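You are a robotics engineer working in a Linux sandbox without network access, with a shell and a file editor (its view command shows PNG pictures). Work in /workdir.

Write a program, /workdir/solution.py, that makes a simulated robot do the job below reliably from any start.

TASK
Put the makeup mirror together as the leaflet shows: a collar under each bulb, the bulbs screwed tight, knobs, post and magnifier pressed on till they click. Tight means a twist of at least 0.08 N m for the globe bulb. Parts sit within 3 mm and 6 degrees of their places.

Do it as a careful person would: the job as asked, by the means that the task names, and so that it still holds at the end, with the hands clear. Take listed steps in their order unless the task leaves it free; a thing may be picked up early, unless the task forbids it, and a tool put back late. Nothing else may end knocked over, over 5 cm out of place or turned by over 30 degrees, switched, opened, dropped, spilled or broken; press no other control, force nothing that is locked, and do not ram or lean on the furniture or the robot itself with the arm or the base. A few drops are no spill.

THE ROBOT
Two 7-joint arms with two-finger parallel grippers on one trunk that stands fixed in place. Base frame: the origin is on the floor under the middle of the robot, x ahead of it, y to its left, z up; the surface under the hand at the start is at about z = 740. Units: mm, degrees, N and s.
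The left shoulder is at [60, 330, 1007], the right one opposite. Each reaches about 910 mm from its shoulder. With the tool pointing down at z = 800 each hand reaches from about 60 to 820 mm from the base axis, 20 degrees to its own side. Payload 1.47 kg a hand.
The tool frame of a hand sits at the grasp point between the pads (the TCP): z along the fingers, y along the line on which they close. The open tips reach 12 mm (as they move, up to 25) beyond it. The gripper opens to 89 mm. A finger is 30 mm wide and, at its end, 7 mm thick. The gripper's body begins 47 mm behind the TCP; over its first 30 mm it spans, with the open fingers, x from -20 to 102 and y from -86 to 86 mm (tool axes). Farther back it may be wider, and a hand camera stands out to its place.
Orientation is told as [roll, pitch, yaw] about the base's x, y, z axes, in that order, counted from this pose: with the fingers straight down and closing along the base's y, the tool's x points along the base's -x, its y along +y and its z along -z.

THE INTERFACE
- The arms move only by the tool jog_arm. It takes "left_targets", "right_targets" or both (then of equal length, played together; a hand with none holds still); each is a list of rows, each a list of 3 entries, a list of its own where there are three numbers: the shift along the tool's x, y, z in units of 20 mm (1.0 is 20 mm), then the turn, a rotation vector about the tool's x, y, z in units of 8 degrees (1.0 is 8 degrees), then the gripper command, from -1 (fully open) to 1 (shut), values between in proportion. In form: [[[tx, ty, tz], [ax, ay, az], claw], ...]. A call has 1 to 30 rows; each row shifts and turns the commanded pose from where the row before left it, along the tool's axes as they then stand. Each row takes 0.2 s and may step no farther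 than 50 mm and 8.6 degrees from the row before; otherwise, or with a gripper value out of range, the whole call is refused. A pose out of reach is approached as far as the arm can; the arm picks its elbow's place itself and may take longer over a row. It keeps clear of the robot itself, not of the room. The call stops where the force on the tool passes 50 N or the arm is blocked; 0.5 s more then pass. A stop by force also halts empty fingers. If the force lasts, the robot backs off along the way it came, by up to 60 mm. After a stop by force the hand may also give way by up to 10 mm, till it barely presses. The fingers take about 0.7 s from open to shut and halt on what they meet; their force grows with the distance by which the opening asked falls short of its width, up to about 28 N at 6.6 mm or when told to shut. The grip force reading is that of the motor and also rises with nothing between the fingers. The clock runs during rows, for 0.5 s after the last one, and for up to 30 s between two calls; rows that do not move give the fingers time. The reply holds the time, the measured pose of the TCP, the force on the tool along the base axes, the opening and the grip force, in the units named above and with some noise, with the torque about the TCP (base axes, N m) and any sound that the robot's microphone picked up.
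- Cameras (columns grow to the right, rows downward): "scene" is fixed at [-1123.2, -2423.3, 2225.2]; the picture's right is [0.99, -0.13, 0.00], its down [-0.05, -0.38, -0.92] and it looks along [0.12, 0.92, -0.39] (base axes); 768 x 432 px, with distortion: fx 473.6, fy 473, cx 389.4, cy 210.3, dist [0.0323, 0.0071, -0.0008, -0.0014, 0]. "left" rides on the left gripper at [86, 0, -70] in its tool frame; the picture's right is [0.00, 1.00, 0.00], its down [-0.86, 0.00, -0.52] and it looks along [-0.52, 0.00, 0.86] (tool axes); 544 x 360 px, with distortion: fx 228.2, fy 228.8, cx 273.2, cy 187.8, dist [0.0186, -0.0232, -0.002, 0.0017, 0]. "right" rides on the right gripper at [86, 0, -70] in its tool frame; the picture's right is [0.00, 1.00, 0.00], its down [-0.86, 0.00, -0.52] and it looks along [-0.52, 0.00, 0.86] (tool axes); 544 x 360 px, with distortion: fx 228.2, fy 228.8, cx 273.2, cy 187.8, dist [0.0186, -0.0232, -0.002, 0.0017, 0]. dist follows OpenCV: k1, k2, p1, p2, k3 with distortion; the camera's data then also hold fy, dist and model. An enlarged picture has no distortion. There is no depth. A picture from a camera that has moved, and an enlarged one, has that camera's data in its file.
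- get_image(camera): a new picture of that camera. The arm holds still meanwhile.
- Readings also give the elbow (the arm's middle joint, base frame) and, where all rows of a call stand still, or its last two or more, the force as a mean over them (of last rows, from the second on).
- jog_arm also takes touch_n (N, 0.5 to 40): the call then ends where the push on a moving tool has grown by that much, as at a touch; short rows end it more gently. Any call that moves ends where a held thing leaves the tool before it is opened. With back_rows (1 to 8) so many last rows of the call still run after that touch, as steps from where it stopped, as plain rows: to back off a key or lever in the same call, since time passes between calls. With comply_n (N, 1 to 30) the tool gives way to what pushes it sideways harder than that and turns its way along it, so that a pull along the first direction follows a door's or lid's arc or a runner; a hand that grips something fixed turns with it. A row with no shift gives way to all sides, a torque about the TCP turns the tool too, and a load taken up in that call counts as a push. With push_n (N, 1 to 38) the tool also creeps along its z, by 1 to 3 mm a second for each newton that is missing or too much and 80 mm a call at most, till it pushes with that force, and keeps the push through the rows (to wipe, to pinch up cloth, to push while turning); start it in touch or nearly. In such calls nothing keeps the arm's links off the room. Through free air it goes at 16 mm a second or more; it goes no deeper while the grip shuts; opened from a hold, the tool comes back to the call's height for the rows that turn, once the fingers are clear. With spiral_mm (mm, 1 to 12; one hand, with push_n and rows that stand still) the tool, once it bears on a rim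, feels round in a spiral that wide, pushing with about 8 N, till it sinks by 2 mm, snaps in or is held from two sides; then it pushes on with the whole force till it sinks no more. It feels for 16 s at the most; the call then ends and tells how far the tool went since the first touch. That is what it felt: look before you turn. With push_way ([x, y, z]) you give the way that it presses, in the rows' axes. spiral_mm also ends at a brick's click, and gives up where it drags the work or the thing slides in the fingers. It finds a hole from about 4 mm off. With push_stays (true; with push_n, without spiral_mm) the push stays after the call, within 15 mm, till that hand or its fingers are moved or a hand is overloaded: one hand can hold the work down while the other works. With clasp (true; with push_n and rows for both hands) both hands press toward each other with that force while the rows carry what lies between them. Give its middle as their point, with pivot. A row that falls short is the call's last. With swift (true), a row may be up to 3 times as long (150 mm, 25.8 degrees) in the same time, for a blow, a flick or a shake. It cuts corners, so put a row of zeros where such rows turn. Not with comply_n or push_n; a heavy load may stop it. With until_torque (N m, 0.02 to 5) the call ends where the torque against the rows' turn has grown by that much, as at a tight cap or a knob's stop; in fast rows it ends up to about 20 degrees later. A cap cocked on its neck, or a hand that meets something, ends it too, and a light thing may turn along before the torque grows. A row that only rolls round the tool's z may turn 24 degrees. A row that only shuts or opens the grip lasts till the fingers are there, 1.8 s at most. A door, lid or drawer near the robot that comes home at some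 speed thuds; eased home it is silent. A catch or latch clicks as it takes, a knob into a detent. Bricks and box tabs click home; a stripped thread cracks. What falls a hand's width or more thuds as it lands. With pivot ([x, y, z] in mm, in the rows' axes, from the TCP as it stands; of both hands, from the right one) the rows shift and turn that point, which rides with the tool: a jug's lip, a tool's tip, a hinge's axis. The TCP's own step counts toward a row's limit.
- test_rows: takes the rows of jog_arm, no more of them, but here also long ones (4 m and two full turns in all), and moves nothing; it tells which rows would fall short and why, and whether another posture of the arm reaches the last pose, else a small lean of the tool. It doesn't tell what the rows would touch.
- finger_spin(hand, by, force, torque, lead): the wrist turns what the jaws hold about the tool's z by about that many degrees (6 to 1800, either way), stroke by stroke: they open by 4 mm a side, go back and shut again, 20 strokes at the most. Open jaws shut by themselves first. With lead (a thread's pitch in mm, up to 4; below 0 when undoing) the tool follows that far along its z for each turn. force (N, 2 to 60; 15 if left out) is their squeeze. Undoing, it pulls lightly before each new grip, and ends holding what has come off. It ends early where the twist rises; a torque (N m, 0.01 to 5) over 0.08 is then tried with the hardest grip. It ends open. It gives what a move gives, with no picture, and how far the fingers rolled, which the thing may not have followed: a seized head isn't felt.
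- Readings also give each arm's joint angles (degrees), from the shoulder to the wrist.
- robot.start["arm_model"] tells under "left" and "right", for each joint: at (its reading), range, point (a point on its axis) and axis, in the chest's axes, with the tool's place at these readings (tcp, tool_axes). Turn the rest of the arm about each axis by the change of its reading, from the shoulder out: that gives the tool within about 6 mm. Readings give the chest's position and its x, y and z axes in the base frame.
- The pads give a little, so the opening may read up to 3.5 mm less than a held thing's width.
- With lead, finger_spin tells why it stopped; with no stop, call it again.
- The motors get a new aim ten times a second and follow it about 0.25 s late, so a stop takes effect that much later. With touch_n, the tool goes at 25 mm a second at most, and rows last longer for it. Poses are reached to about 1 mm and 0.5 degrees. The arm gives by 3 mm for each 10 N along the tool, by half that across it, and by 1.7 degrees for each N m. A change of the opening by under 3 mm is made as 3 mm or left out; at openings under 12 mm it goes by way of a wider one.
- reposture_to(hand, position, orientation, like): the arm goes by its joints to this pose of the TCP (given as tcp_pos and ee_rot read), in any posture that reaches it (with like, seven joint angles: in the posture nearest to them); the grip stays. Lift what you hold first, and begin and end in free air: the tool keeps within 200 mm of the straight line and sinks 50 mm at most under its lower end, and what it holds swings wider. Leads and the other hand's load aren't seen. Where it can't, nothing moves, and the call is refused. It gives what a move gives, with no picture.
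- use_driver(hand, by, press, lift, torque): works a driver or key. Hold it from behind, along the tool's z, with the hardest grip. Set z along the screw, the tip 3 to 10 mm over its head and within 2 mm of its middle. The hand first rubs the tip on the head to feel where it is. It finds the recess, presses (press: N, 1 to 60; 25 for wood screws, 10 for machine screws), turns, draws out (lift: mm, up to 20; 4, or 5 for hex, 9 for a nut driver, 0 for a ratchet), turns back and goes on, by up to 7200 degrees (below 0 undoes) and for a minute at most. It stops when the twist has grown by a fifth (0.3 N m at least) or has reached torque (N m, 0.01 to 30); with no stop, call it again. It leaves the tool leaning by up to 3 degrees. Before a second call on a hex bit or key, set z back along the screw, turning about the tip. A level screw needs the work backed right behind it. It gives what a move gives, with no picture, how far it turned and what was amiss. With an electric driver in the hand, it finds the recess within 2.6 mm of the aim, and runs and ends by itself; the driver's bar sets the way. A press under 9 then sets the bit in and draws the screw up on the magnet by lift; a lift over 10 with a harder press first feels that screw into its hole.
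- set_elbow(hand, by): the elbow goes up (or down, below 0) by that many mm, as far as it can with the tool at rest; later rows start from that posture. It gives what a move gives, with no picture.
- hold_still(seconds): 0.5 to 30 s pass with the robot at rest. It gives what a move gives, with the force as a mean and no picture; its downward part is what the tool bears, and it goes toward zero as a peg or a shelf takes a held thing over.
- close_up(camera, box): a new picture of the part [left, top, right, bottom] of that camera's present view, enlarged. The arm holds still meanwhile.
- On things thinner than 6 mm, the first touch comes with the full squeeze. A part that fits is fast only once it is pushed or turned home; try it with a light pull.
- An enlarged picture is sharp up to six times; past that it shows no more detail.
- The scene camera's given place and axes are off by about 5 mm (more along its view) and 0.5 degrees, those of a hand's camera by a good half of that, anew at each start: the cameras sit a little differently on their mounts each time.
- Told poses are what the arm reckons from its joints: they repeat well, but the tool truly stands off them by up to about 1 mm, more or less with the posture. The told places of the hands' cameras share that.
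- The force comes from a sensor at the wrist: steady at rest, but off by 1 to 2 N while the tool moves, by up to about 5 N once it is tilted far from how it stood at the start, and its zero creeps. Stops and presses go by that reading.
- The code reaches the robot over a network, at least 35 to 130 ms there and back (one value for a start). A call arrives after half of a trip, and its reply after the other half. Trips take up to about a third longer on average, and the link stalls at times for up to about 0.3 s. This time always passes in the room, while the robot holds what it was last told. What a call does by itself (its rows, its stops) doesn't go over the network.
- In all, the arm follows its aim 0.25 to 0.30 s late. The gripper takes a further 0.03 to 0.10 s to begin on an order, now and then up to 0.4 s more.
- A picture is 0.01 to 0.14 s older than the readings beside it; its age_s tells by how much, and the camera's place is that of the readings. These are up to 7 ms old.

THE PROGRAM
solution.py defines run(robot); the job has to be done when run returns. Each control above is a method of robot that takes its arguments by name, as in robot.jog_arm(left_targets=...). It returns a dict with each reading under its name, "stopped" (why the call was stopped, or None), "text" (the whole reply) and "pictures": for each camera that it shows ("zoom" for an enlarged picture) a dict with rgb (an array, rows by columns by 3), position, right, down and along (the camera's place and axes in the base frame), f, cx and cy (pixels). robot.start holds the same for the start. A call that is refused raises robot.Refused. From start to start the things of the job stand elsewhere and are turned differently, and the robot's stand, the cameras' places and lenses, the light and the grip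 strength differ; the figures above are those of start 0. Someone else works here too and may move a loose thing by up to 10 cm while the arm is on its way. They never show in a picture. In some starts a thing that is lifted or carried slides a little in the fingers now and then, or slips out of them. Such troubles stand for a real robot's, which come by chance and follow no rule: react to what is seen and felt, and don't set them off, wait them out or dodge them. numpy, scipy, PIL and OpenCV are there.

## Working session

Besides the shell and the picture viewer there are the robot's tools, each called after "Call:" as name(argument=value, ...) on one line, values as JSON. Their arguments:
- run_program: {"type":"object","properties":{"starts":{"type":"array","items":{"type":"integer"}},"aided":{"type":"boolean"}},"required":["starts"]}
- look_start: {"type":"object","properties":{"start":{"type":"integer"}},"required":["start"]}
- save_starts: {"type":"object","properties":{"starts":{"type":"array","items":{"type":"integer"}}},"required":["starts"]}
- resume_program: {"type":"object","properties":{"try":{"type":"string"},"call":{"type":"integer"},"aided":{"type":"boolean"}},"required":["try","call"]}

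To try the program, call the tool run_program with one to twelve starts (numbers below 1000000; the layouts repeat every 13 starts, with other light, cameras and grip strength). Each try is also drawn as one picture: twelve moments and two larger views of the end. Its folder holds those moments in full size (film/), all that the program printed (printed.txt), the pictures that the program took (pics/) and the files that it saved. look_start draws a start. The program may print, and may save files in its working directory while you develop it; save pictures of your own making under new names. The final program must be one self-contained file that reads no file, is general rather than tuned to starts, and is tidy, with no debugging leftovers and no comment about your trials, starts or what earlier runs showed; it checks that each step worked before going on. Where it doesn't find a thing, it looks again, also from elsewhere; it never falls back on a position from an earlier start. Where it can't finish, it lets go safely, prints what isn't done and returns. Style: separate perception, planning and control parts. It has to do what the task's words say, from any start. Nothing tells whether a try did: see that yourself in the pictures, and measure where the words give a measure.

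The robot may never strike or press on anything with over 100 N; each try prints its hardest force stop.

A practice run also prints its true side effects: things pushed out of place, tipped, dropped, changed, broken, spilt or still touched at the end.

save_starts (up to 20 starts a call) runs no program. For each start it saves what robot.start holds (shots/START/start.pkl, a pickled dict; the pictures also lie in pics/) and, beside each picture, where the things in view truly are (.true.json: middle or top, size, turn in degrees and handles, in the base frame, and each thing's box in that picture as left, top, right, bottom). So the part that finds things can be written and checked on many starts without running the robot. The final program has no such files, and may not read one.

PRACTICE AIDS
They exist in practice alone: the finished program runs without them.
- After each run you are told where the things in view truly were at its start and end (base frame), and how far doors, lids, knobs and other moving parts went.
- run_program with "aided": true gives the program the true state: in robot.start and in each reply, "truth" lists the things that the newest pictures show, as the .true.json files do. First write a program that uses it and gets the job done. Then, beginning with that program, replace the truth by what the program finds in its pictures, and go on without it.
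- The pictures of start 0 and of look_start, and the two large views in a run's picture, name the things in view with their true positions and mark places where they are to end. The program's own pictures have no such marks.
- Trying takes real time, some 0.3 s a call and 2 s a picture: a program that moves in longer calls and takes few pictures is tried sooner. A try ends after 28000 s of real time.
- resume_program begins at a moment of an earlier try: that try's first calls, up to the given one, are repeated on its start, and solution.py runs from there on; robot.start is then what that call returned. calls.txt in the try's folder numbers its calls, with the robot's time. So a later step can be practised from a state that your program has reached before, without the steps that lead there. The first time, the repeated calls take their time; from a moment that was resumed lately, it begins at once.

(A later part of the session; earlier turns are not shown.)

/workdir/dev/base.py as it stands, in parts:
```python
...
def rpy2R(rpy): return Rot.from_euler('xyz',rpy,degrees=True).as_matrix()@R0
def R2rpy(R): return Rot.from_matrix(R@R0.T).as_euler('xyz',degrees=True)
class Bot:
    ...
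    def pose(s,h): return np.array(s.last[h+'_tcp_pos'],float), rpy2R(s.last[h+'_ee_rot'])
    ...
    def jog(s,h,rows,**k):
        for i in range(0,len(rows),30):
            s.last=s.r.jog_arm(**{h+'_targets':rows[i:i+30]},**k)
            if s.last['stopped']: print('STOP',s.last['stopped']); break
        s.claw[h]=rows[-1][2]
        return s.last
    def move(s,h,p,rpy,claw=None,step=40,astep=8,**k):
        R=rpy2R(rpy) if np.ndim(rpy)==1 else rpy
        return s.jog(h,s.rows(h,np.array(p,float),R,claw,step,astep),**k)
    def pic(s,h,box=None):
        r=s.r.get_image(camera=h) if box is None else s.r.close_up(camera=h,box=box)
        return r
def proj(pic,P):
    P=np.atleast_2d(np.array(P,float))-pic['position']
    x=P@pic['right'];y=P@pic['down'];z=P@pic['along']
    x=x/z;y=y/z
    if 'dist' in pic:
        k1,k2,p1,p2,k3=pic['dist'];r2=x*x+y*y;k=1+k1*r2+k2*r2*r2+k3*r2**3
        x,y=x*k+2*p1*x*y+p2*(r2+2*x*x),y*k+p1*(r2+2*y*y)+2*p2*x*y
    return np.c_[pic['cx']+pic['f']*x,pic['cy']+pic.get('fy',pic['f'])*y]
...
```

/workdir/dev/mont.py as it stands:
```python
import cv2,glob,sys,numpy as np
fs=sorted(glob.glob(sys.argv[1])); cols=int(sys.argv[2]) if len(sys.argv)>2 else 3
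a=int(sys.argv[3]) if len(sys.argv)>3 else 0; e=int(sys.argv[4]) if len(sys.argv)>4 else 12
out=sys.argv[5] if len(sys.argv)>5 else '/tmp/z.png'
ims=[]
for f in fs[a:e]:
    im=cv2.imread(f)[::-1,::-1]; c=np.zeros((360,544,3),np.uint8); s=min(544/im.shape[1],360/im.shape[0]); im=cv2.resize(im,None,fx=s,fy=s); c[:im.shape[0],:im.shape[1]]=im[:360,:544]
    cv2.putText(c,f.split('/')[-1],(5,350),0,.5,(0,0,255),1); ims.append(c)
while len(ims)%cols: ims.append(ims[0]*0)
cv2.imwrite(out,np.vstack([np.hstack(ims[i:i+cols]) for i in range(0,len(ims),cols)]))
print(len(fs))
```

```bash
cd /workdir; grep -v STOP runs/005_start0/printed.txt | cut -c1-150 | head -16;  python3 dev/mont.py 'runs/005_start0/pics/*right.png' 3 1 16 /tmp/z.png
```

```text
[636.6, -115.4, 953.6] [0.2, 18.3, 0.1] [23.9, 63.2, -31.2, 22.3, 32.2, 115.1, -166.4] None
[640.2, -81.7, 930.7] [0.1, -0.2, -0.2] [48.7, 39.1, -38.0, 75.6, 23.9, 73.0, -169.6] None
[667.7, -81.3, 909.3] [-1.4, 6.9, 40.7] [-3.6, 75.1, 91.6, 48.0, -80.7, 108.2, -175.4] None
[666.9, -81.7, 909.2] [-1.4, 6.9, 41.2] [-3.6, 79.1, 100.8, 48.6, -89.6, 112.2, -175.4] None
[639.2, -161.4, 899.8] [0.3, -0.2, 29.8] [-31.2, 85.8, 106.6, 83.2, -87.5, 106.7, -156.8] None
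[600.8, -99.8, 900.2] [0.2, -14.6, -20.0] [-31.6, 84.1, 104.4, 101.0, -96.3, 102.5, -92.2] None
-1 [400.4, -299.9, 752.5] [-0.2, 0.2, 0.0] [-0.4, -0.1, 0.7] 88.9 0.0 stopped in row 22 (right hand): the force on the tool changed by as much as was 
-0.5 [401.1, -299.9, 759.7] [-0.1, 0.1, 0.0] [-0.2, 0.1, 1.0] 66.7 0.1 stopped in row 18 (right hand): the force on the tool changed by as much as was
-0.2 [399.9, -300.2, 762.5] [0.3, 0.0, 0.0] [0.0, 0.5, 0.7] 52.6 0.1 stopped in row 17 (right hand): the force on the tool changed by as much as was a
0 [400.2, -300.0, 763.7] [0.2, 0.1, 0.0] [-0.2, 0.2, 0.6] 44.1 0.1 stopped in row 16 (right hand): the force on the tool changed by as much as was ask
0.2 [399.7, -300.0, 764.6] [-0.2, 0.1, 0.0] [0.0, 0.5, 0.4] 35.9 0.1 stopped in row 15 (right hand): the force on the tool changed by as much as was a
0.4 [400.9, -300.1, 765.1] [0.3, 0.0, 0.0] [-0.2, 0.1, 0.5] 26.9 0.0 stopped in row 14 (right hand): the force on the tool changed by as much as was a
0.6 [400.5, -300.4, 765.2] [0.3, 0.0, 0.0] [-0.1, 0.2, 0.4] 17.9 0.0 stopped in row 14 (right hand): the force on the tool changed by as much as was a
0.8 [401.0, -300.3, 765.3] [0.3, 0.0, 0.1] [0.0, 0.2, 0.2] 8.2 0.1 stopped in row 14 (right hand): the force on the tool changed by as much as was ask
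1 [401.0, -300.6, 764.4] [0.3, -0.1, 0.1] [-0.3, 0.4, 0.8] 0.0 22.6 stopped in row 16 (right hand): the force on the tool changed by as much as was as
time: 87.8
16
```

View /tmp/z.png

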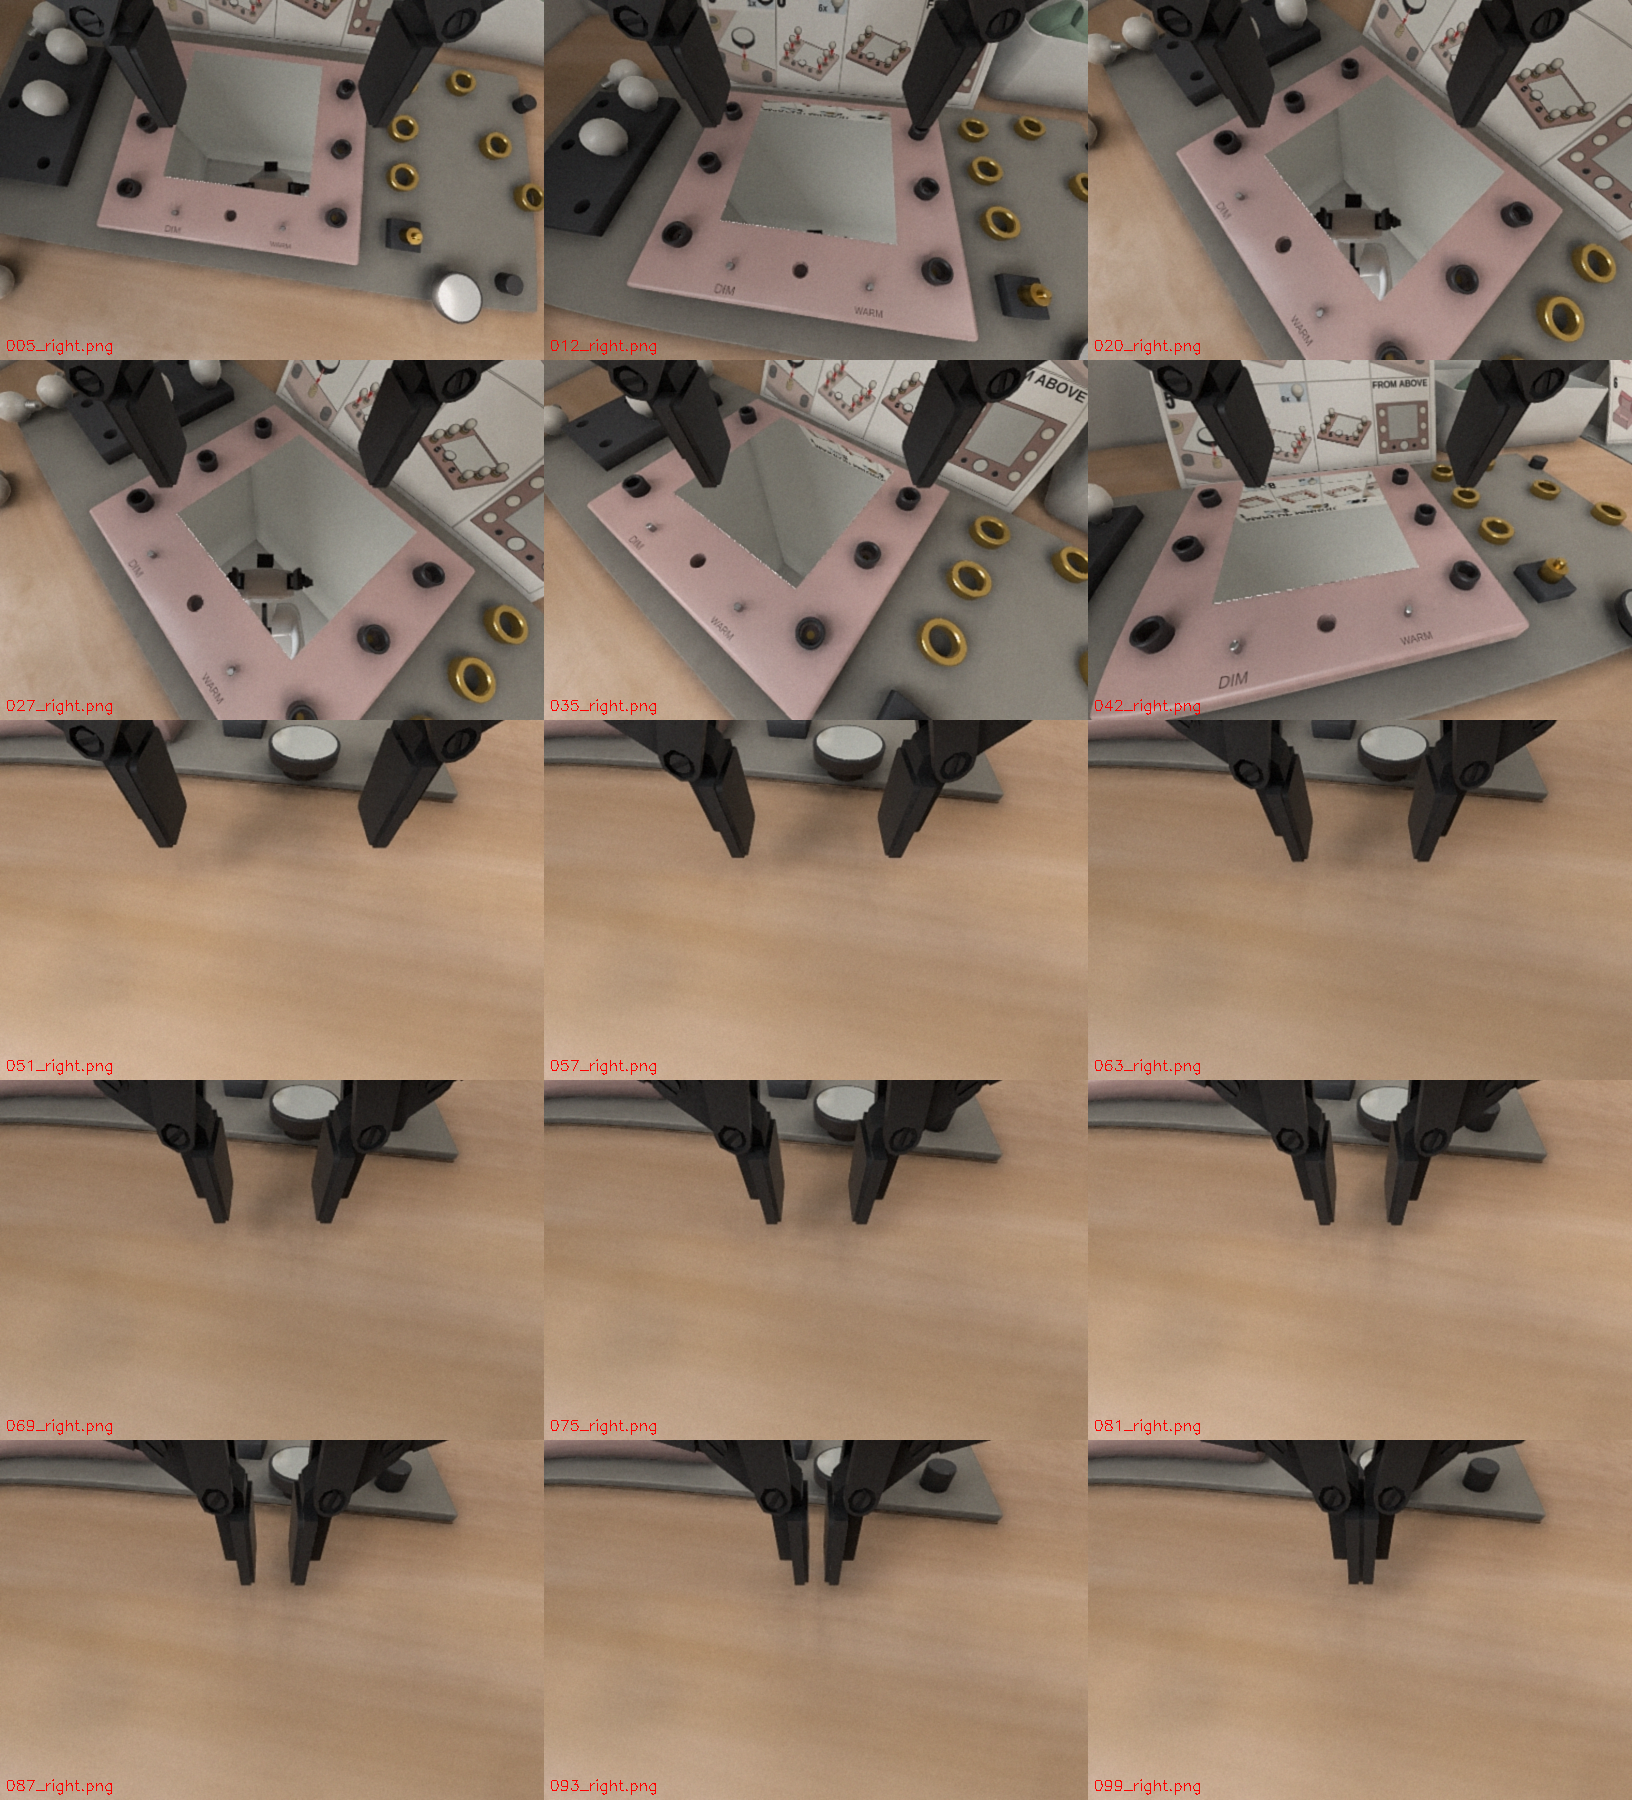

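```bash
cd /workdir; cat > /tmp/o.py <<'E'
import sys; sys.path.insert(0,'dev')
from base import *
import glob
def ortho(pic,z,c,yaw,res=0.4):
    xs=np.arange(-170,170,res); ys=np.arange(150,-150,-res)
    X,Y=np.meshgrid(xs,ys); a=np.radians(yaw)
    P=np.c_[(c[0]+X*np.cos(a)-Y*np.sin(a)).ravel(),(c[1]+X*np.sin(a)+Y*np.cos(a)).ravel(),np.full(X.size,z)]
    uv=proj(pic,P).reshape(*X.shape,2).astype(np.float32)
    im=cv2.remap(pic['rgb'],uv[...,0],uv[...,1],cv2.INTER_CUBIC)
    for g in range(-150,151,25):
        cv2.line(im,(int((g+170)/res),0),(int((g+170)/res),10 if g else 800),(0,0,255),1)
        cv2.putText(im,str(g),(int((g+170)/res),20),0,.4,(0,0,255))
        cv2.line(im,(0,int((150-g)/res)),(10 if g else 900,int((150-g)/res)),(0,0,255),1)
        cv2.putText(im,str(g),(12,int((150-g)/res)),0,.4,(0,0,255))
    return im
a=[pickle.load(open(f'runs/005_start0/v{k}.pkl','rb'))['pic'] for k in (0,1)]
cv2.imwrite('/tmp/z.png',np.vstack([np.hstack([ortho(p,z,(681,-81),-98) for p in a]) for z in (775,789)])[...,::-1])
E
python3 /tmp/o.py
```

```text
(no output)
```

View /tmp/z.png

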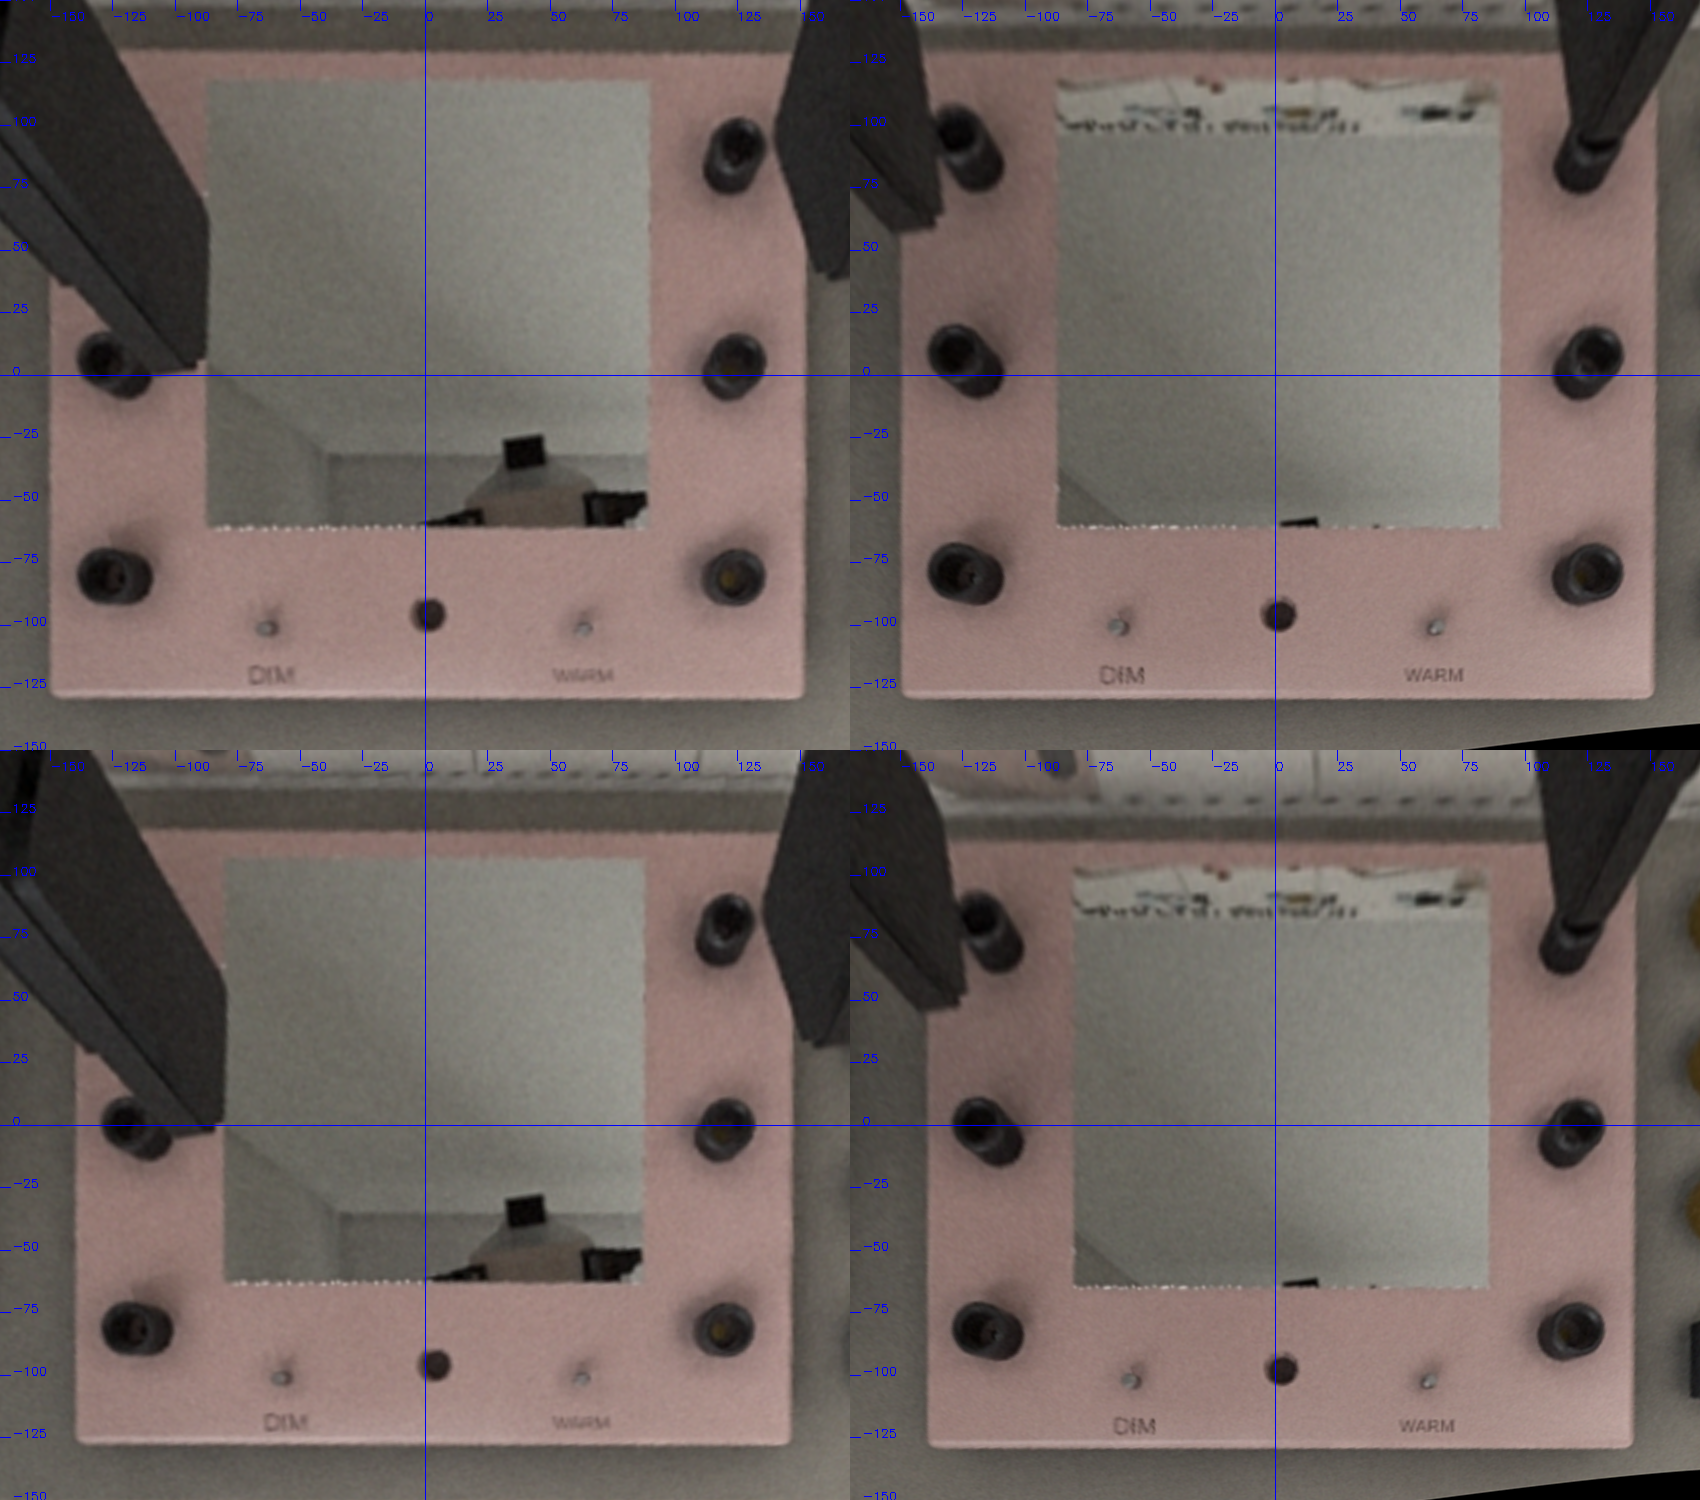

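```bash
cd /workdir; cat > /tmp/r.py <<'E'
import json, numpy as np
for s in range(13):
    seen={}
    for c in ['scene','left','right']:
        for t in json.load(open(f'shots/{s}/pics/000_{c}.true.json'))['things']:
            seen[(t['name'],tuple(t['centre']))]=t
    T=list(seen.values()); m=[t for t in T if t['name']=='makeup mirror'][0]
    a=np.radians(m['yaw']);R=np.array([[np.cos(a),-np.sin(a)],[np.sin(a),np.cos(a)]])
    def d(p): return f"{np.hypot(p[0]-60,p[1]-330):.0f}/{np.hypot(p[0]-60,p[1]+330):.0f}"
    def dm(p): return min(np.hypot(p[0]-60,p[1]-330),np.hypot(p[0]-60,p[1]+330))
    S=[m['centre'][:2]+R@[x,y] for x in(-121,121) for y in (-82,0,82)]
    print(s,'sock',[d(p) for p in S], 'max',round(max(dm(p) for p in S)),'kph',[d(m['centre'][:2]+R@p) for p in [(-62,-102),(0,-97),(62,-102)]])
    print('    right parts',sorted(round(np.hypot(t['centre'][0]-60,t['centre'][1]+330)) for t in T if t['name'] in('bulb collar','control knob')),'bulbs',sorted(round(np.hypot(t['centre'][0]-60,t['centre'][1]-330)) for t in T if t['name']=='globe bulb'))
E
python3 /tmp/r.py
```

```text
0 sock ['623/674', '701/737', '780/803', '737/542', '804/618', '874/695'] max 780 kph ['626/620', '658/587', '687/550']
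    right parts [451, 563, 577, 624, 643, 698, 709, 715] bulbs [463, 536, 591, 687, 762, 815]
1 sock ['662/740', '679/681', '704/628', '424/605', '449/531', '487/461'] max 679 kph ['601/717', '540/677', '478/649']
    right parts [476, 541, 556, 629, 637, 666, 704, 714] bulbs [304, 394, 505, 571, 590, 645]
2 sock ['553/678', '628/744', '704/813', '693/561', '754/640', '819/719'] max 719 kph ['564/626', '603/597', '638/564']
    right parts [578, 592, 660, 668, 670, 735, 739, 783] bulbs [440, 448, 451, 459, 532, 710]
3 sock ['544/610', '616/676', '691/744', '697/493', '755/572', '817/652'] max 691 kph ['559/558', '602/528', '641/495']
    right parts [448, 539, 542, 607, 611, 675, 677, 689] bulbs [353, 414, 555, 567, 630, 699]
4 sock ['579/696', '658/757', '738/821', '690/554', '757/628', '827/705'] max 738 kph ['581/641', '612/605', '640/565']
    right parts [489, 539, 582, 615, 646, 663, 694, 695] bulbs [462, 513, 547, 649, 707, 724]
5 sock ['588/450', '540/505', '500/567', '790/657', '755/696', '728/742'] max 728 kph ['646/487', '694/543', '749/595']
    right parts [402, 477, 550, 602, 643, 664, 683, 700] bulbs [465, 475, 542, 565, 695, 747]
6 sock ['601/692', '678/757', '756/825', '726/570', '791/648', '858/726'] max 756 kph ['607/640', '642/609', '674/575']
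    right parts [537, 569, 604, 676, 679, 692, 717, 747] bulbs [406, 481, 531, 689, 767, 805]
7 sock ['477/526', '440/592', '415/661', '695/706', '670/756', '654/811'] max 695 kph ['538/552', '590/601', '648/646']
    right parts [422, 581, 586, 637, 647, 654, 689, 712] bulbs [443, 545, 564, 638, 683, 783]
8 sock ['589/628', '664/694', '739/763', '732/513', '793/592', '857/671'] max 739 kph ['602/576', '641/547', '677/515']
    right parts [528, 552, 590, 621, 626, 643, 662, 693] bulbs [484, 507, 634, 645, 739, 750]
9 sock ['606/624', '681/689', '758/758', '742/505', '805/584', '870/663'] max 758 kph ['616/572', '654/542', '688/508']
    right parts [537, 549, 573, 618, 636, 643, 684, 691] bulbs [426, 523, 656, 710, 779, 790]
10 sock ['527/760', '606/823', '685/890', '642/628', '708/703', '777/780'] max 777 kph ['529/706', '562/674', '591/637']
    right parts [565, 625, 661, 706, 710, 757, 775, 817] bulbs [405, 442, 551, 591, 614, 722]
11 sock ['472/686', '554/728', '636/777', '548/486', '620/544', '694/607'] max 636 kph ['461/624', '483/574', '502/519']
    right parts [478, 522, 567, 632, 634, 657, 701, 717] bulbs [415, 433, 591, 592, 630, 678]
12 sock ['778/671', '817/637', '862/613', '570/470', '623/420', '681/382'] max 671 kph ['716/630', '664/575', '608/528']
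    right parts [533, 542, 544, 591, 678, 707, 711, 721] bulbs [524, 582, 705, 778, 805, 845]
```

```bash
cd /workdir; cat > dev/kin0.py <<'E'
def rot_z(a):
    c, s = np.cos(a), np.sin(a); o, l = np.zeros_like(c), np.ones_like(c)
    return np.stack([np.stack([c, -s, o], -1), np.stack([s, c, o], -1), np.stack([o, o, l], -1)], -2)
def rot_y(a):
    c, s = np.cos(a), np.sin(a); o, l = np.zeros_like(c), np.ones_like(c)
    return np.stack([np.stack([c, o, s], -1), np.stack([o, l, o], -1), np.stack([-s, o, c], -1)], -2)
class Kin:
    def __init__(self, start, hand):
        m = start['arm_model'][hand]
        rot, shift, points, axes = np.eye(3), np.zeros(3), [], []
        for point, axis, at in zip(np.array(m['point']), np.array(m['axis']), np.radians(m['at'])):
            points.append(rot @ point + shift); axes.append(rot @ axis)
            turn = Rot.from_rotvec(-at * axis / np.linalg.norm(axis)).as_matrix()
            shift = shift + rot @ (point - turn @ point); rot = rot @ turn
        flat = np.array([1., 0., 1.])
        self.shoulder = points[1] + np.array(start['chest position'])
        self.upper = (points[3] - points[1]) * flat
        self.fore = (points[5] - points[3]) * flat
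        self.hand = (rot @ m['tcp'] + shift - points[5]) * flat
        self.tool = np.round(rot @ np.array(m['tool_axes']).T)
        self.sign = np.round(np.array(axes).sum(1))
        self.low, self.high = np.array(m['range']).T
    def forward(self, q):
        a = np.radians(np.asarray(q, float) * self.sign)
        r3 = rot_z(a[..., 0]) @ rot_y(a[..., 1]) @ rot_z(a[..., 2])
        r4 = r3 @ rot_y(a[..., 3])
        r6 = r4 @ rot_z(a[..., 4]) @ rot_y(a[..., 5])
        elbow = self.shoulder + r3 @ self.upper
        wrist = elbow + r4 @ self.fore
        return wrist + r6 @ self.hand, r6 @ rot_z(a[..., 6]) @ self.tool, elbow, wrist
    def postures(self, p, R, step=4.):
        a7 = np.radians(np.arange(-172, 172.1, step))
        r6 = R @ self.tool.T @ rot_z(-a7)
        d = p - r6 @ self.hand - self.shoulder
        lu, lf = np.linalg.norm(self.upper), np.linalg.norm(self.fore)
        cosine = ((d * d).sum(1) - lu * lu - lf * lf) / (2 * lu * lf)
        ok = np.abs(cosine) < 1
        a7, r6, d, cosine = a7[ok], r6[ok], d[ok], cosine[ok]
        q4 = np.arccos(cosine) + np.arctan2(self.upper[0], self.upper[2]) - np.arctan2(self.fore[0], self.fore[2])
        d4 = rot_y(-q4) @ self.upper + self.fore
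        d6 = np.einsum('nji,nj->ni', r6, d)
        ratio = d4[:, 2] / np.hypot(d6[:, 0], d6[:, 2])
        ok = np.abs(ratio) < 1
        a7, r6, d, q4, d4, d6, ratio = (v[ok] for v in (a7, r6, d, q4, d4, d6, ratio))
        out = []
        for side in (1, -1):
            q6 = -np.arctan2(d6[:, 0], d6[:, 2]) + side * np.arccos(ratio)
            r5 = r6 @ rot_y(-q6)
            d5 = np.einsum('nji,nj->ni', r5, d)
            a5 = np.arctan2(-d5[:, 1] * np.sign(d4[:, 0]), d5[:, 0] * np.sign(d4[:, 0]))
            r3 = r5 @ rot_z(-a5) @ rot_y(-q4)
            for s in (1, -1):
                q2 = s * np.arccos(np.clip(r3[:, 2, 2], -1, 1))
                a1 = np.arctan2(s * r3[:, 1, 2], s * r3[:, 0, 2])
                a3 = np.arctan2(s * r3[:, 2, 1], -s * r3[:, 2, 0])
                out.append(np.stack([a1, q2, a3, q4, a5, q6, a7], 1))
        q = (np.degrees(np.vstack(out)) * self.sign + 180) % 360 - 180
        return q[((q > self.low + 3) & (q < self.high - 3)).all(1)]
    def cost(self, q):
        near = np.minimum(q - self.low, self.high - q)
        return (np.maximum(0, 20 - near) ** 2).sum(-1) / 200 + (q[..., 2] / 50) ** 2 + (q[..., 4] / 70) ** 2 + (np.maximum(0, 50 - q[..., 3]) / 12) ** 2 + (q[..., 0] / 120) ** 2
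    def best(self, p, R):
        q = self.postures(np.array(p, float), R)
        if not len(q): return None, np.inf
        c = self.cost(q); i = np.argmin(c)
        return q[i], c[i]
E
cat > /tmp/t.py <<'E'
import sys; sys.path.insert(0,'dev')
exec(open('dev/base.py').read()); exec(open('dev/kin0.py').read())
np.set_printoptions(precision=1,suppress=True,linewidth=150)
d=pickle.load(open('shots/0/start.pkl','rb'))
import time
for h in ['left','right']:
    k=Kin(d,h); print(k.forward(d[h+'_joint angles'])[0],d[h+'_tcp_pos'])
    t=time.time();q=k.postures(np.array(d[h+'_tcp_pos']),rpy2R([10,20,30]));print(time.time()-t,len(q))
    p,R,_,_=k.forward(q);print(abs(p-d[h+'_tcp_pos']).max(),abs(R-rpy2R([10,20,30])).max())
k=Kin(d,'right')
for r in [300,400,500,600,680,700,715]:
    print(r,[ (y,round(float(k.best([60+r,-330,790],rpy2R([0,0,y]))[1]),1)) for y in (0,5,10,20,45,90,180)], k.best([60+r,-330,790],rpy2R([0,0,0]))[0])
for r in [740,760,780,820,850]:
    print(r,[ (t,round(float(k.best([60+r,-330,790],rpy2R([0,t,180]))[1]),1),round(float(k.best([60+r,-330,790],rpy2R([0,-t,0]))[1]),1)) for t in (10,15,20,25,30,35,40,45)])
for r in [350,400,450,500,550,600]:
    print(r,k.best([60+r,-330,765],rpy2R([0,65,180])),k.best([60+r,-330,765],rpy2R([0,65,120])))
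E
python3 /tmp/t.py
```

```text
[ 439.2  146.3 1022.7] [439.3, 145.9, 1022.5]
0.0007085800170898438 58
5.684341886080801e-13 1.887379141862766e-15
[ 415.9 -202.6 1017.8] [415.9, -203.1, 1017.3]
0.0004904270172119141 81
3.296918293926865e-12 8.715250743307479e-15
300 [(0, 1.6), (5, 1.0), (10, 0.6), (20, 0.1), (45, 0.0), (90, 0.0), (180, 0.0)] [  42.8  -14.8  -47.6  162.5  -22.5   29.6 -164. ]
400 [(0, 2.2), (5, 1.5), (10, 0.9), (20, 0.1), (45, 0.0), (90, 0.1), (180, 0.0)] [ -54.7   10.6   53.2  143.   -16.3   31.7 -168. ]
500 [(0, 1.1), (5, 0.7), (10, 0.4), (20, 0.1), (45, 0.0), (90, 0.0), (180, 0.0)] [ -34.2   25.7   35.1  120.7  -22.8   40.1 -164. ]
600 [(0, 1.0), (5, 0.6), (10, 0.4), (20, 0.0), (45, 0.0), (90, 0.0), (180, 0.0)] [ -25.5   41.8   31.3   94.2  -26.3   51.5 -164. ]
680 [(0, 1.3), (5, 0.8), (10, 0.4), (20, 0.1), (45, 0.0), (90, 0.0), (180, 0.0)] [ -21.5   60.6   38.5   63.9  -36.2   66.6 -164. ]
700 [(0, 1.5), (5, 0.9), (10, 0.6), (20, 0.1), (45, 0.0), (90, 0.0), (180, 0.0)] [ -15.4   64.4   32.6   53.1  -31.3   69.6 -168. ]
715 [(0, 2.6), (5, 1.7), (10, 1.1), (20, 0.5), (45, 0.4), (90, 0.5), (180, 0.4)] [ -14.3   72.6   42.1   40.1  -41.    76.9 -168. ]
740 [(10, 0.0, 1.4), (15, 0.0, 1.0), (20, 0.0, 0.8), (25, 0.0, 0.6), (30, 0.0, 0.4), (35, 0.0, 0.3), (40, 0.0, 0.2), (45, 0.0, 0.1)]
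760 [(10, 0.8, 3.3), (15, 0.0, 1.3), (20, 0.0, 0.9), (25, 0.0, 0.7), (30, 0.0, 0.5), (35, 0.0, 0.3), (40, 0.0, 0.2), (45, 0.0, 0.1)]
780 [(10, inf, inf), (15, 0.9, 3.3), (20, 0.0, 1.2), (25, 0.0, 0.9), (30, 0.0, 0.6), (35, 0.0, 0.4), (40, 0.0, 0.2), (45, 0.0, 0.2)]
820 [(10, inf, inf), (15, inf, inf), (20, inf, inf), (25, 2.6, inf), (30, 0.0, 1.2), (35, 0.0, 0.7), (40, 0.0, 0.4), (45, 0.0, 0.3)]
850 [(10, inf, inf), (15, inf, inf), (20, inf, inf), (25, inf, inf), (30, inf, inf), (35, inf, inf), (40, 0.2, 1.4), (45, 0.0, 0.5)]
350 (array([ 83.7, 104.2, -44.1, 168.4,  22.2, -90.9,  96. ]), np.float64(3.095607706080062)) (array([ 32.8,  52.2,  10.9, 134.6,  97.1, -72.6,   8. ]), np.float64(2.045509380043823))
400 (array([ 75.2,  99.3, -52.9, 161.1,  13.1, -88.8,  88. ]), np.float64(2.5094534674664866)) (array([ 50. ,  26.6, -21.3, 141.7, -80.3,  56.9, 164. ]), np.float64(2.0748647088879166))
450 (array([  0. ,  52.4,   0. , 151.9,   0. , -89.2,   0. ]), np.float64(1.0125412831007514)) (array([ 39.6,  30.1, -15. , 133.4, -82.7,  58.1, 160. ]), np.float64(1.7196694203540894))
500 (array([  0. ,  50.9,   0. , 144.5,   0. , -80.4,   0. ]), np.float64(0.14670201250894832)) (array([ 58. ,  41.5, -38.6, 125.4, -71.5,  43.2, 152. ]), np.float64(1.8748523096584278))
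550 (array([  0. ,  51.2,   0. , 136.2,   0. , -72.4,   0. ]), np.float64(1.6485582998904408e-31)) (array([ 46.5,  43.6, -30.3, 115.4, -73.3,  46.7, 148. ]), np.float64(1.6136905470913503))
600 (array([  0. ,  52.8,   0. , 126.9,   0. , -64.7,   0. ]), np.float64(1.6485582998904408e-31)) (array([ 31.6,  46.1, -16.7, 104.4, -77.8,  53.5, 144. ]), np.float64(1.4180220205451874))
```

```bash
cd /workdir; cat >> dev/base.py <<'E'
def brief(r,h): return f"t={r['time']} p={r[h+'_tcp_pos']} r={r[h+'_ee_rot']} F={r[h+'_contact_force']} T={r[h+'_ft_torque']} w={r[h+'_gripper_width']} g={r[h+'_gripper_force']} q={r[h+'_joint angles']} | "+' | '.join(l for l in r['text'].split('\n') if not l.startswith(('time','left_','right_','chest')))
def savepic(tag,r,cam,b,h):
    pickle.dump(dict(pic=r['pictures'][cam],pose=b.pose(h),hand=h,last={k:v for k,v in b.last.items() if k!='pictures'}),open(f'{tag}.pkl','wb'))
def goto(b,h,p,rpy):
    R=rpy2R(rpy) if np.ndim(rpy)==1 else rpy
    q,c=Kin(b.r.start if 'arm_model' in b.r.start else pickle.load(open('/workdir/shots/0/start.pkl','rb')),h).best(p,R)
    b.last=b.r.reposture_to(hand=h,position=[float(x) for x in p],orientation=R2rpy(R).tolist(),like=q.tolist())
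    print('goto',p,np.round(q),brief(b.last,h))
E
cat > /tmp/a.py <<'E'
def run(robot):
    b=Bot(robot)
    print(robot.start.keys())
    h='left'
    goto(b,'right',[450,-150,950],[0,0,180])
    goto(b,'left',[450,200,1000],[0,0,-90])
    goto(b,'left',[450,130,990],[0,-55,-90])
    savepic('hand_side',b.pic(h),h,b,h)
    goto(b,'right',[450,-150,950],[0,0,90])
    savepic('hand_front',b.pic(h),h,b,h)
    b.jog('right',[[[0,0,0],[0,0,0],0]]*3)
    savepic('hand_front44',b.pic(h),h,b,h)
    b.jog('right',[[[0,0,0],[0,0,0],0.7]]*3)
    savepic('hand_front13',b.pic(h),h,b,h)
    goto(b,'right',[400,-400,950],[0,0,90])
    goto(b,h,[726,160,900],[0,0,30])
    for i in range(4):
        r=b.move(h,[726,160,860],[0,0,30],claw=-.3); print(brief(r,h))
    for i in range(2):
        r=b.move(h,[726,160,808],[0,0,30],step=15); print(brief(r,h))
    r=b.jog(h,[[[0,0,0],[0,0,0],1]]); print(brief(r,h))
    r=b.move(h,[726,160,900],[0,0,30],step=15); print(brief(r,h))
    savepic('held',b.pic(h),h,b,h)
    savepic('heldz',b.pic(h,[182,180,362,300]),'zoom',b,h)
    r=b.move(h,[616.6,50.2,900],[0,0,30]); print(brief(r,h))
    for i in range(2):
        r=b.move(h,[616.6,50.2,852],[0,0,30],step=15); print(brief(r,h))
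    savepic('over',b.pic(h,[182,180,362,300]),'zoom',b,h)
    r=b.move(h,[616.6,50.2,820],[0,0,30],step=2,touch_n=4); print(brief(r,h))
    savepic('in',b.pic(h,[182,180,362,300]),'zoom',b,h)
    r=b.jog(h,[[[0,0,0],[0,0,0],1]]*3,push_n=8,spiral_mm=4); print(brief(r,h))
    savepic('in2',b.pic(h,[182,180,362,300]),'zoom',b,h)
    r=b.jog(h,[[[0,0,0],[0,0,0],-.2]]); print(brief(r,h))
    r=b.pic(h,[182,180,362,300]); print([t for t in r['truth'] if 'bulb' in t['name'] and t['centre'][1]<100 and t['centre'][1]>0])
    for i in range(3):
        b.last=r=robot.finger_spin(hand=h,by=720,force=20,torque=0.1,lead=2.5); print(brief(r,h))
        r=b.pic(h,[182,180,362,300]); print([t for t in r['truth'] if 'bulb' in t['name'] and t['centre'][1]<100 and t['centre'][1]>0])
E
cat dev/base.py dev/kin0.py /tmp/a.py > solution.py
```

```text
(no output)
```

Call:
run_program(starts=[0], aided=true)

```text
start 0: the program ran to its end; ended at 161 s after 38 calls; force stops 0; side effects: none; picture: runs/006_start0/film.png
truly, at the start (base frame, mm): makeup mirror middle [681.0, -81.0, 769.0], turned -98.0 degrees; bulb collar middle [635.0, -285.0, 755.0], turned -98.0 degrees; bulb collar middle [609.0, -453.0, 755.0], turned 5.0 degrees; bulb collar middle [702.0, -295.0, 755.0], turned -98.0 degrees; bulb collar middle [678.0, -418.0, 755.0], turned -138.0 degrees; bulb collar middle [769.0, -304.0, 755.0], turned -98.0 degrees; bulb collar middle [773.0, -389.0, 755.0], turned 114.0 degrees; globe bulb middle [651.0, 310.0, 769.0], turned 122.0 degrees; globe bulb middle [726.0, 160.0, 784.0], turned -98.0 degrees; globe bulb middle [800.0, 149.0, 784.0], turned -98.0 degrees; globe bulb middle [511.0, 225.0, 757.0], turned 180.0 degrees; globe bulb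 middle [596.0, 314.0, 769.0], turned -47.0 degrees; globe bulb middle [868.0, 221.0, 769.0], turned 144.0 degrees; control knob middle [506.0, -400.0, 757.0], turned -89.0 degrees; control knob middle [742.0, -479.0, 757.0], turned -31.0 degrees; magnifier post middle [563.0, -277.0, 770.0], turned -98.0 degrees
truly, at the end (base frame, mm): makeup mirror middle [677.0, -79.0, 769.0], turned -97.0 degrees; bulb collar middle [635.0, -285.0, 755.0], turned -98.0 degrees; bulb collar middle [609.0, -453.0, 755.0], turned 5.0 degrees; bulb collar middle [702.0, -295.0, 755.0], turned -98.0 degrees; bulb collar middle [678.0, -418.0, 755.0], turned -138.0 degrees; bulb collar middle [769.0, -304.0, 755.0], turned -98.0 degrees; bulb collar middle [773.0, -389.0, 755.0], turned 114.0 degrees; globe bulb middle [651.0, 310.0, 769.0], turned 122.0 degrees; globe bulb middle [610.0, 50.0, 806.0], turned -90.0 degrees; globe bulb middle [800.0, 149.0, 784.0], turned -98.0 degrees; globe bulb middle [511.0, 225.0, 757.0], turned 180.0 degrees; globe bulb middle [596.0, 314.0, 769.0], turned -47.0 degrees; globe bulb middle [868.0, 221.0, 769.0], turned 144.0 degrees; control knob middle [506.0, -400.0, 757.0], turned -89.0 degrees; control knob middle [742.0, -479.0, 757.0], turned -31.0 degrees; magnifier post middle [563.0, -277.0, 770.0], turned -98.0 degrees
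p=[616.2, 50.2, 851.4] r=[0.1, -0.2, 30.0] F=[0.0, 0.1, -0.3] T=[0.0, -0.01, 0.01] w=39.8 g=27.7 q=[24.4, 36.1, 3.1, 85.8, -2.4, 58.2, -121.8] | left joints allow a turn about the tool's z of: [60.0, -320.0]
STOP stopped in row 8 (left hand): the force on the tool changed by as much as was asked; the commanded pose now lies on the row's line, as far along as the tool got
t=41.5 p=[616.4, 49.7, 839.4] r=[-0.1, -0.2, 30.0] F=[-1.6, 1.2, -2.1] T=[-0.04, -0.06, 0.01] w=39.8 g=27.8 q=[24.2, 36.9, 3.2, 86.6, -2.4, 56.4, -121.8] | left joints allow a turn about the tool's z of: [70.0, -330.0] | stopped in row 8 (left hand): the force on the tool changed by as much as was asked; the commanded pose now lies on the row's line, as far along as the tool got
t=58.8 p=[610.7, 50.4, 839.1] r=[-0.5, 0.5, 30.3] F=[-9.8, -9.9, 9.3] T=[-0.03, 0.14, 0.03] w=39.8 g=27.8 q=[22.6, 36.0, 5.2, 88.2, -2.8, 55.8, -121.3] | left joints allow a turn about the tool's z of: [80.0, -330.0] | the left tool went since the first touch: [-5.9, 0.5, -0.4]
t=60.2 p=[610.8, 50.1, 839.2] r=[-0.5, 0.5, 30.3] F=[0.1, -0.1, -0.2] T=[0.02, 0.02, 0.01] w=53.0 g=0.1 q=[22.7, 36.0, 5.2, 88.3, -2.9, 55.8, -121.3] | left joints allow a turn about the tool's z of: [80.0, -320.0]
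[{'name': 'globe bulb', 'centre': [610.0, 50.0, 814.0], 'size': [40.0, 40.0, 61.0], 'yaw': -97.0, 'tilt': 0, 'foot_top_z': [784.0, 845.0]}]
t=112.2 p=[610.4, 50.0, 834.2] r=[0.2, 0.3, 30.8] F=[0.2, 0.3, 0.0] T=[-0.04, 0.02, 0.02] w=58.5 g=0.1 q=[9.6, 38.8, 22.4, 87.4, -16.2, 57.4, -112.7] | fingers rolled: 720.0 | strokes: 5
[{'name': 'globe bulb', 'centre': [610.0, 50.0, 809.0], 'size': [40.0, 40.0, 61.0], 'yaw': -95.0, 'tilt': 0, 'foot_top_z': [778.0, 839.0]}]
t=148.6 p=[610.3, 48.5, 832.3] r=[0.5, -0.4, 95.0] F=[-0.6, 0.6, 0.0] T=[-0.08, -0.09, 0.01] w=58.9 g=0.1 q=[16.2, 37.8, 14.1, 87.2, -10.3, 56.8, -51.9] | fingers rolled: 343.0 | strokes: 4 | stopped: the twist at the wrist rose to the torque asked for
[{'name': 'globe bulb', 'centre': [610.0, 50.0, 806.0], 'size': [40.0, 40.0, 61.0], 'yaw': -87.0, 'tilt': 0, 'foot_top_z': [775.0, 837.0]}]
t=160.6 p=[610.2, 48.6, 832.4] r=[0.6, -0.4, 93.2] F=[0.1, 0.2, -0.1] T=[-0.03, 0.01, 0.01] w=58.9 g=0.0 q=[15.9, 37.9, 14.5, 87.2, -10.6, 56.9, -53.4] | fingers rolled: 1.0 | strokes: 2 | stopped: the twist at the wrist rose to the torque asked for
[{'name': 'globe bulb', 'centre': [610.0, 50.0, 806.0], 'size': [40.0, 40.0, 61.0], 'yaw': -90.0, 'tilt': 0, 'foot_top_z': [775.0, 837.0]}]
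```

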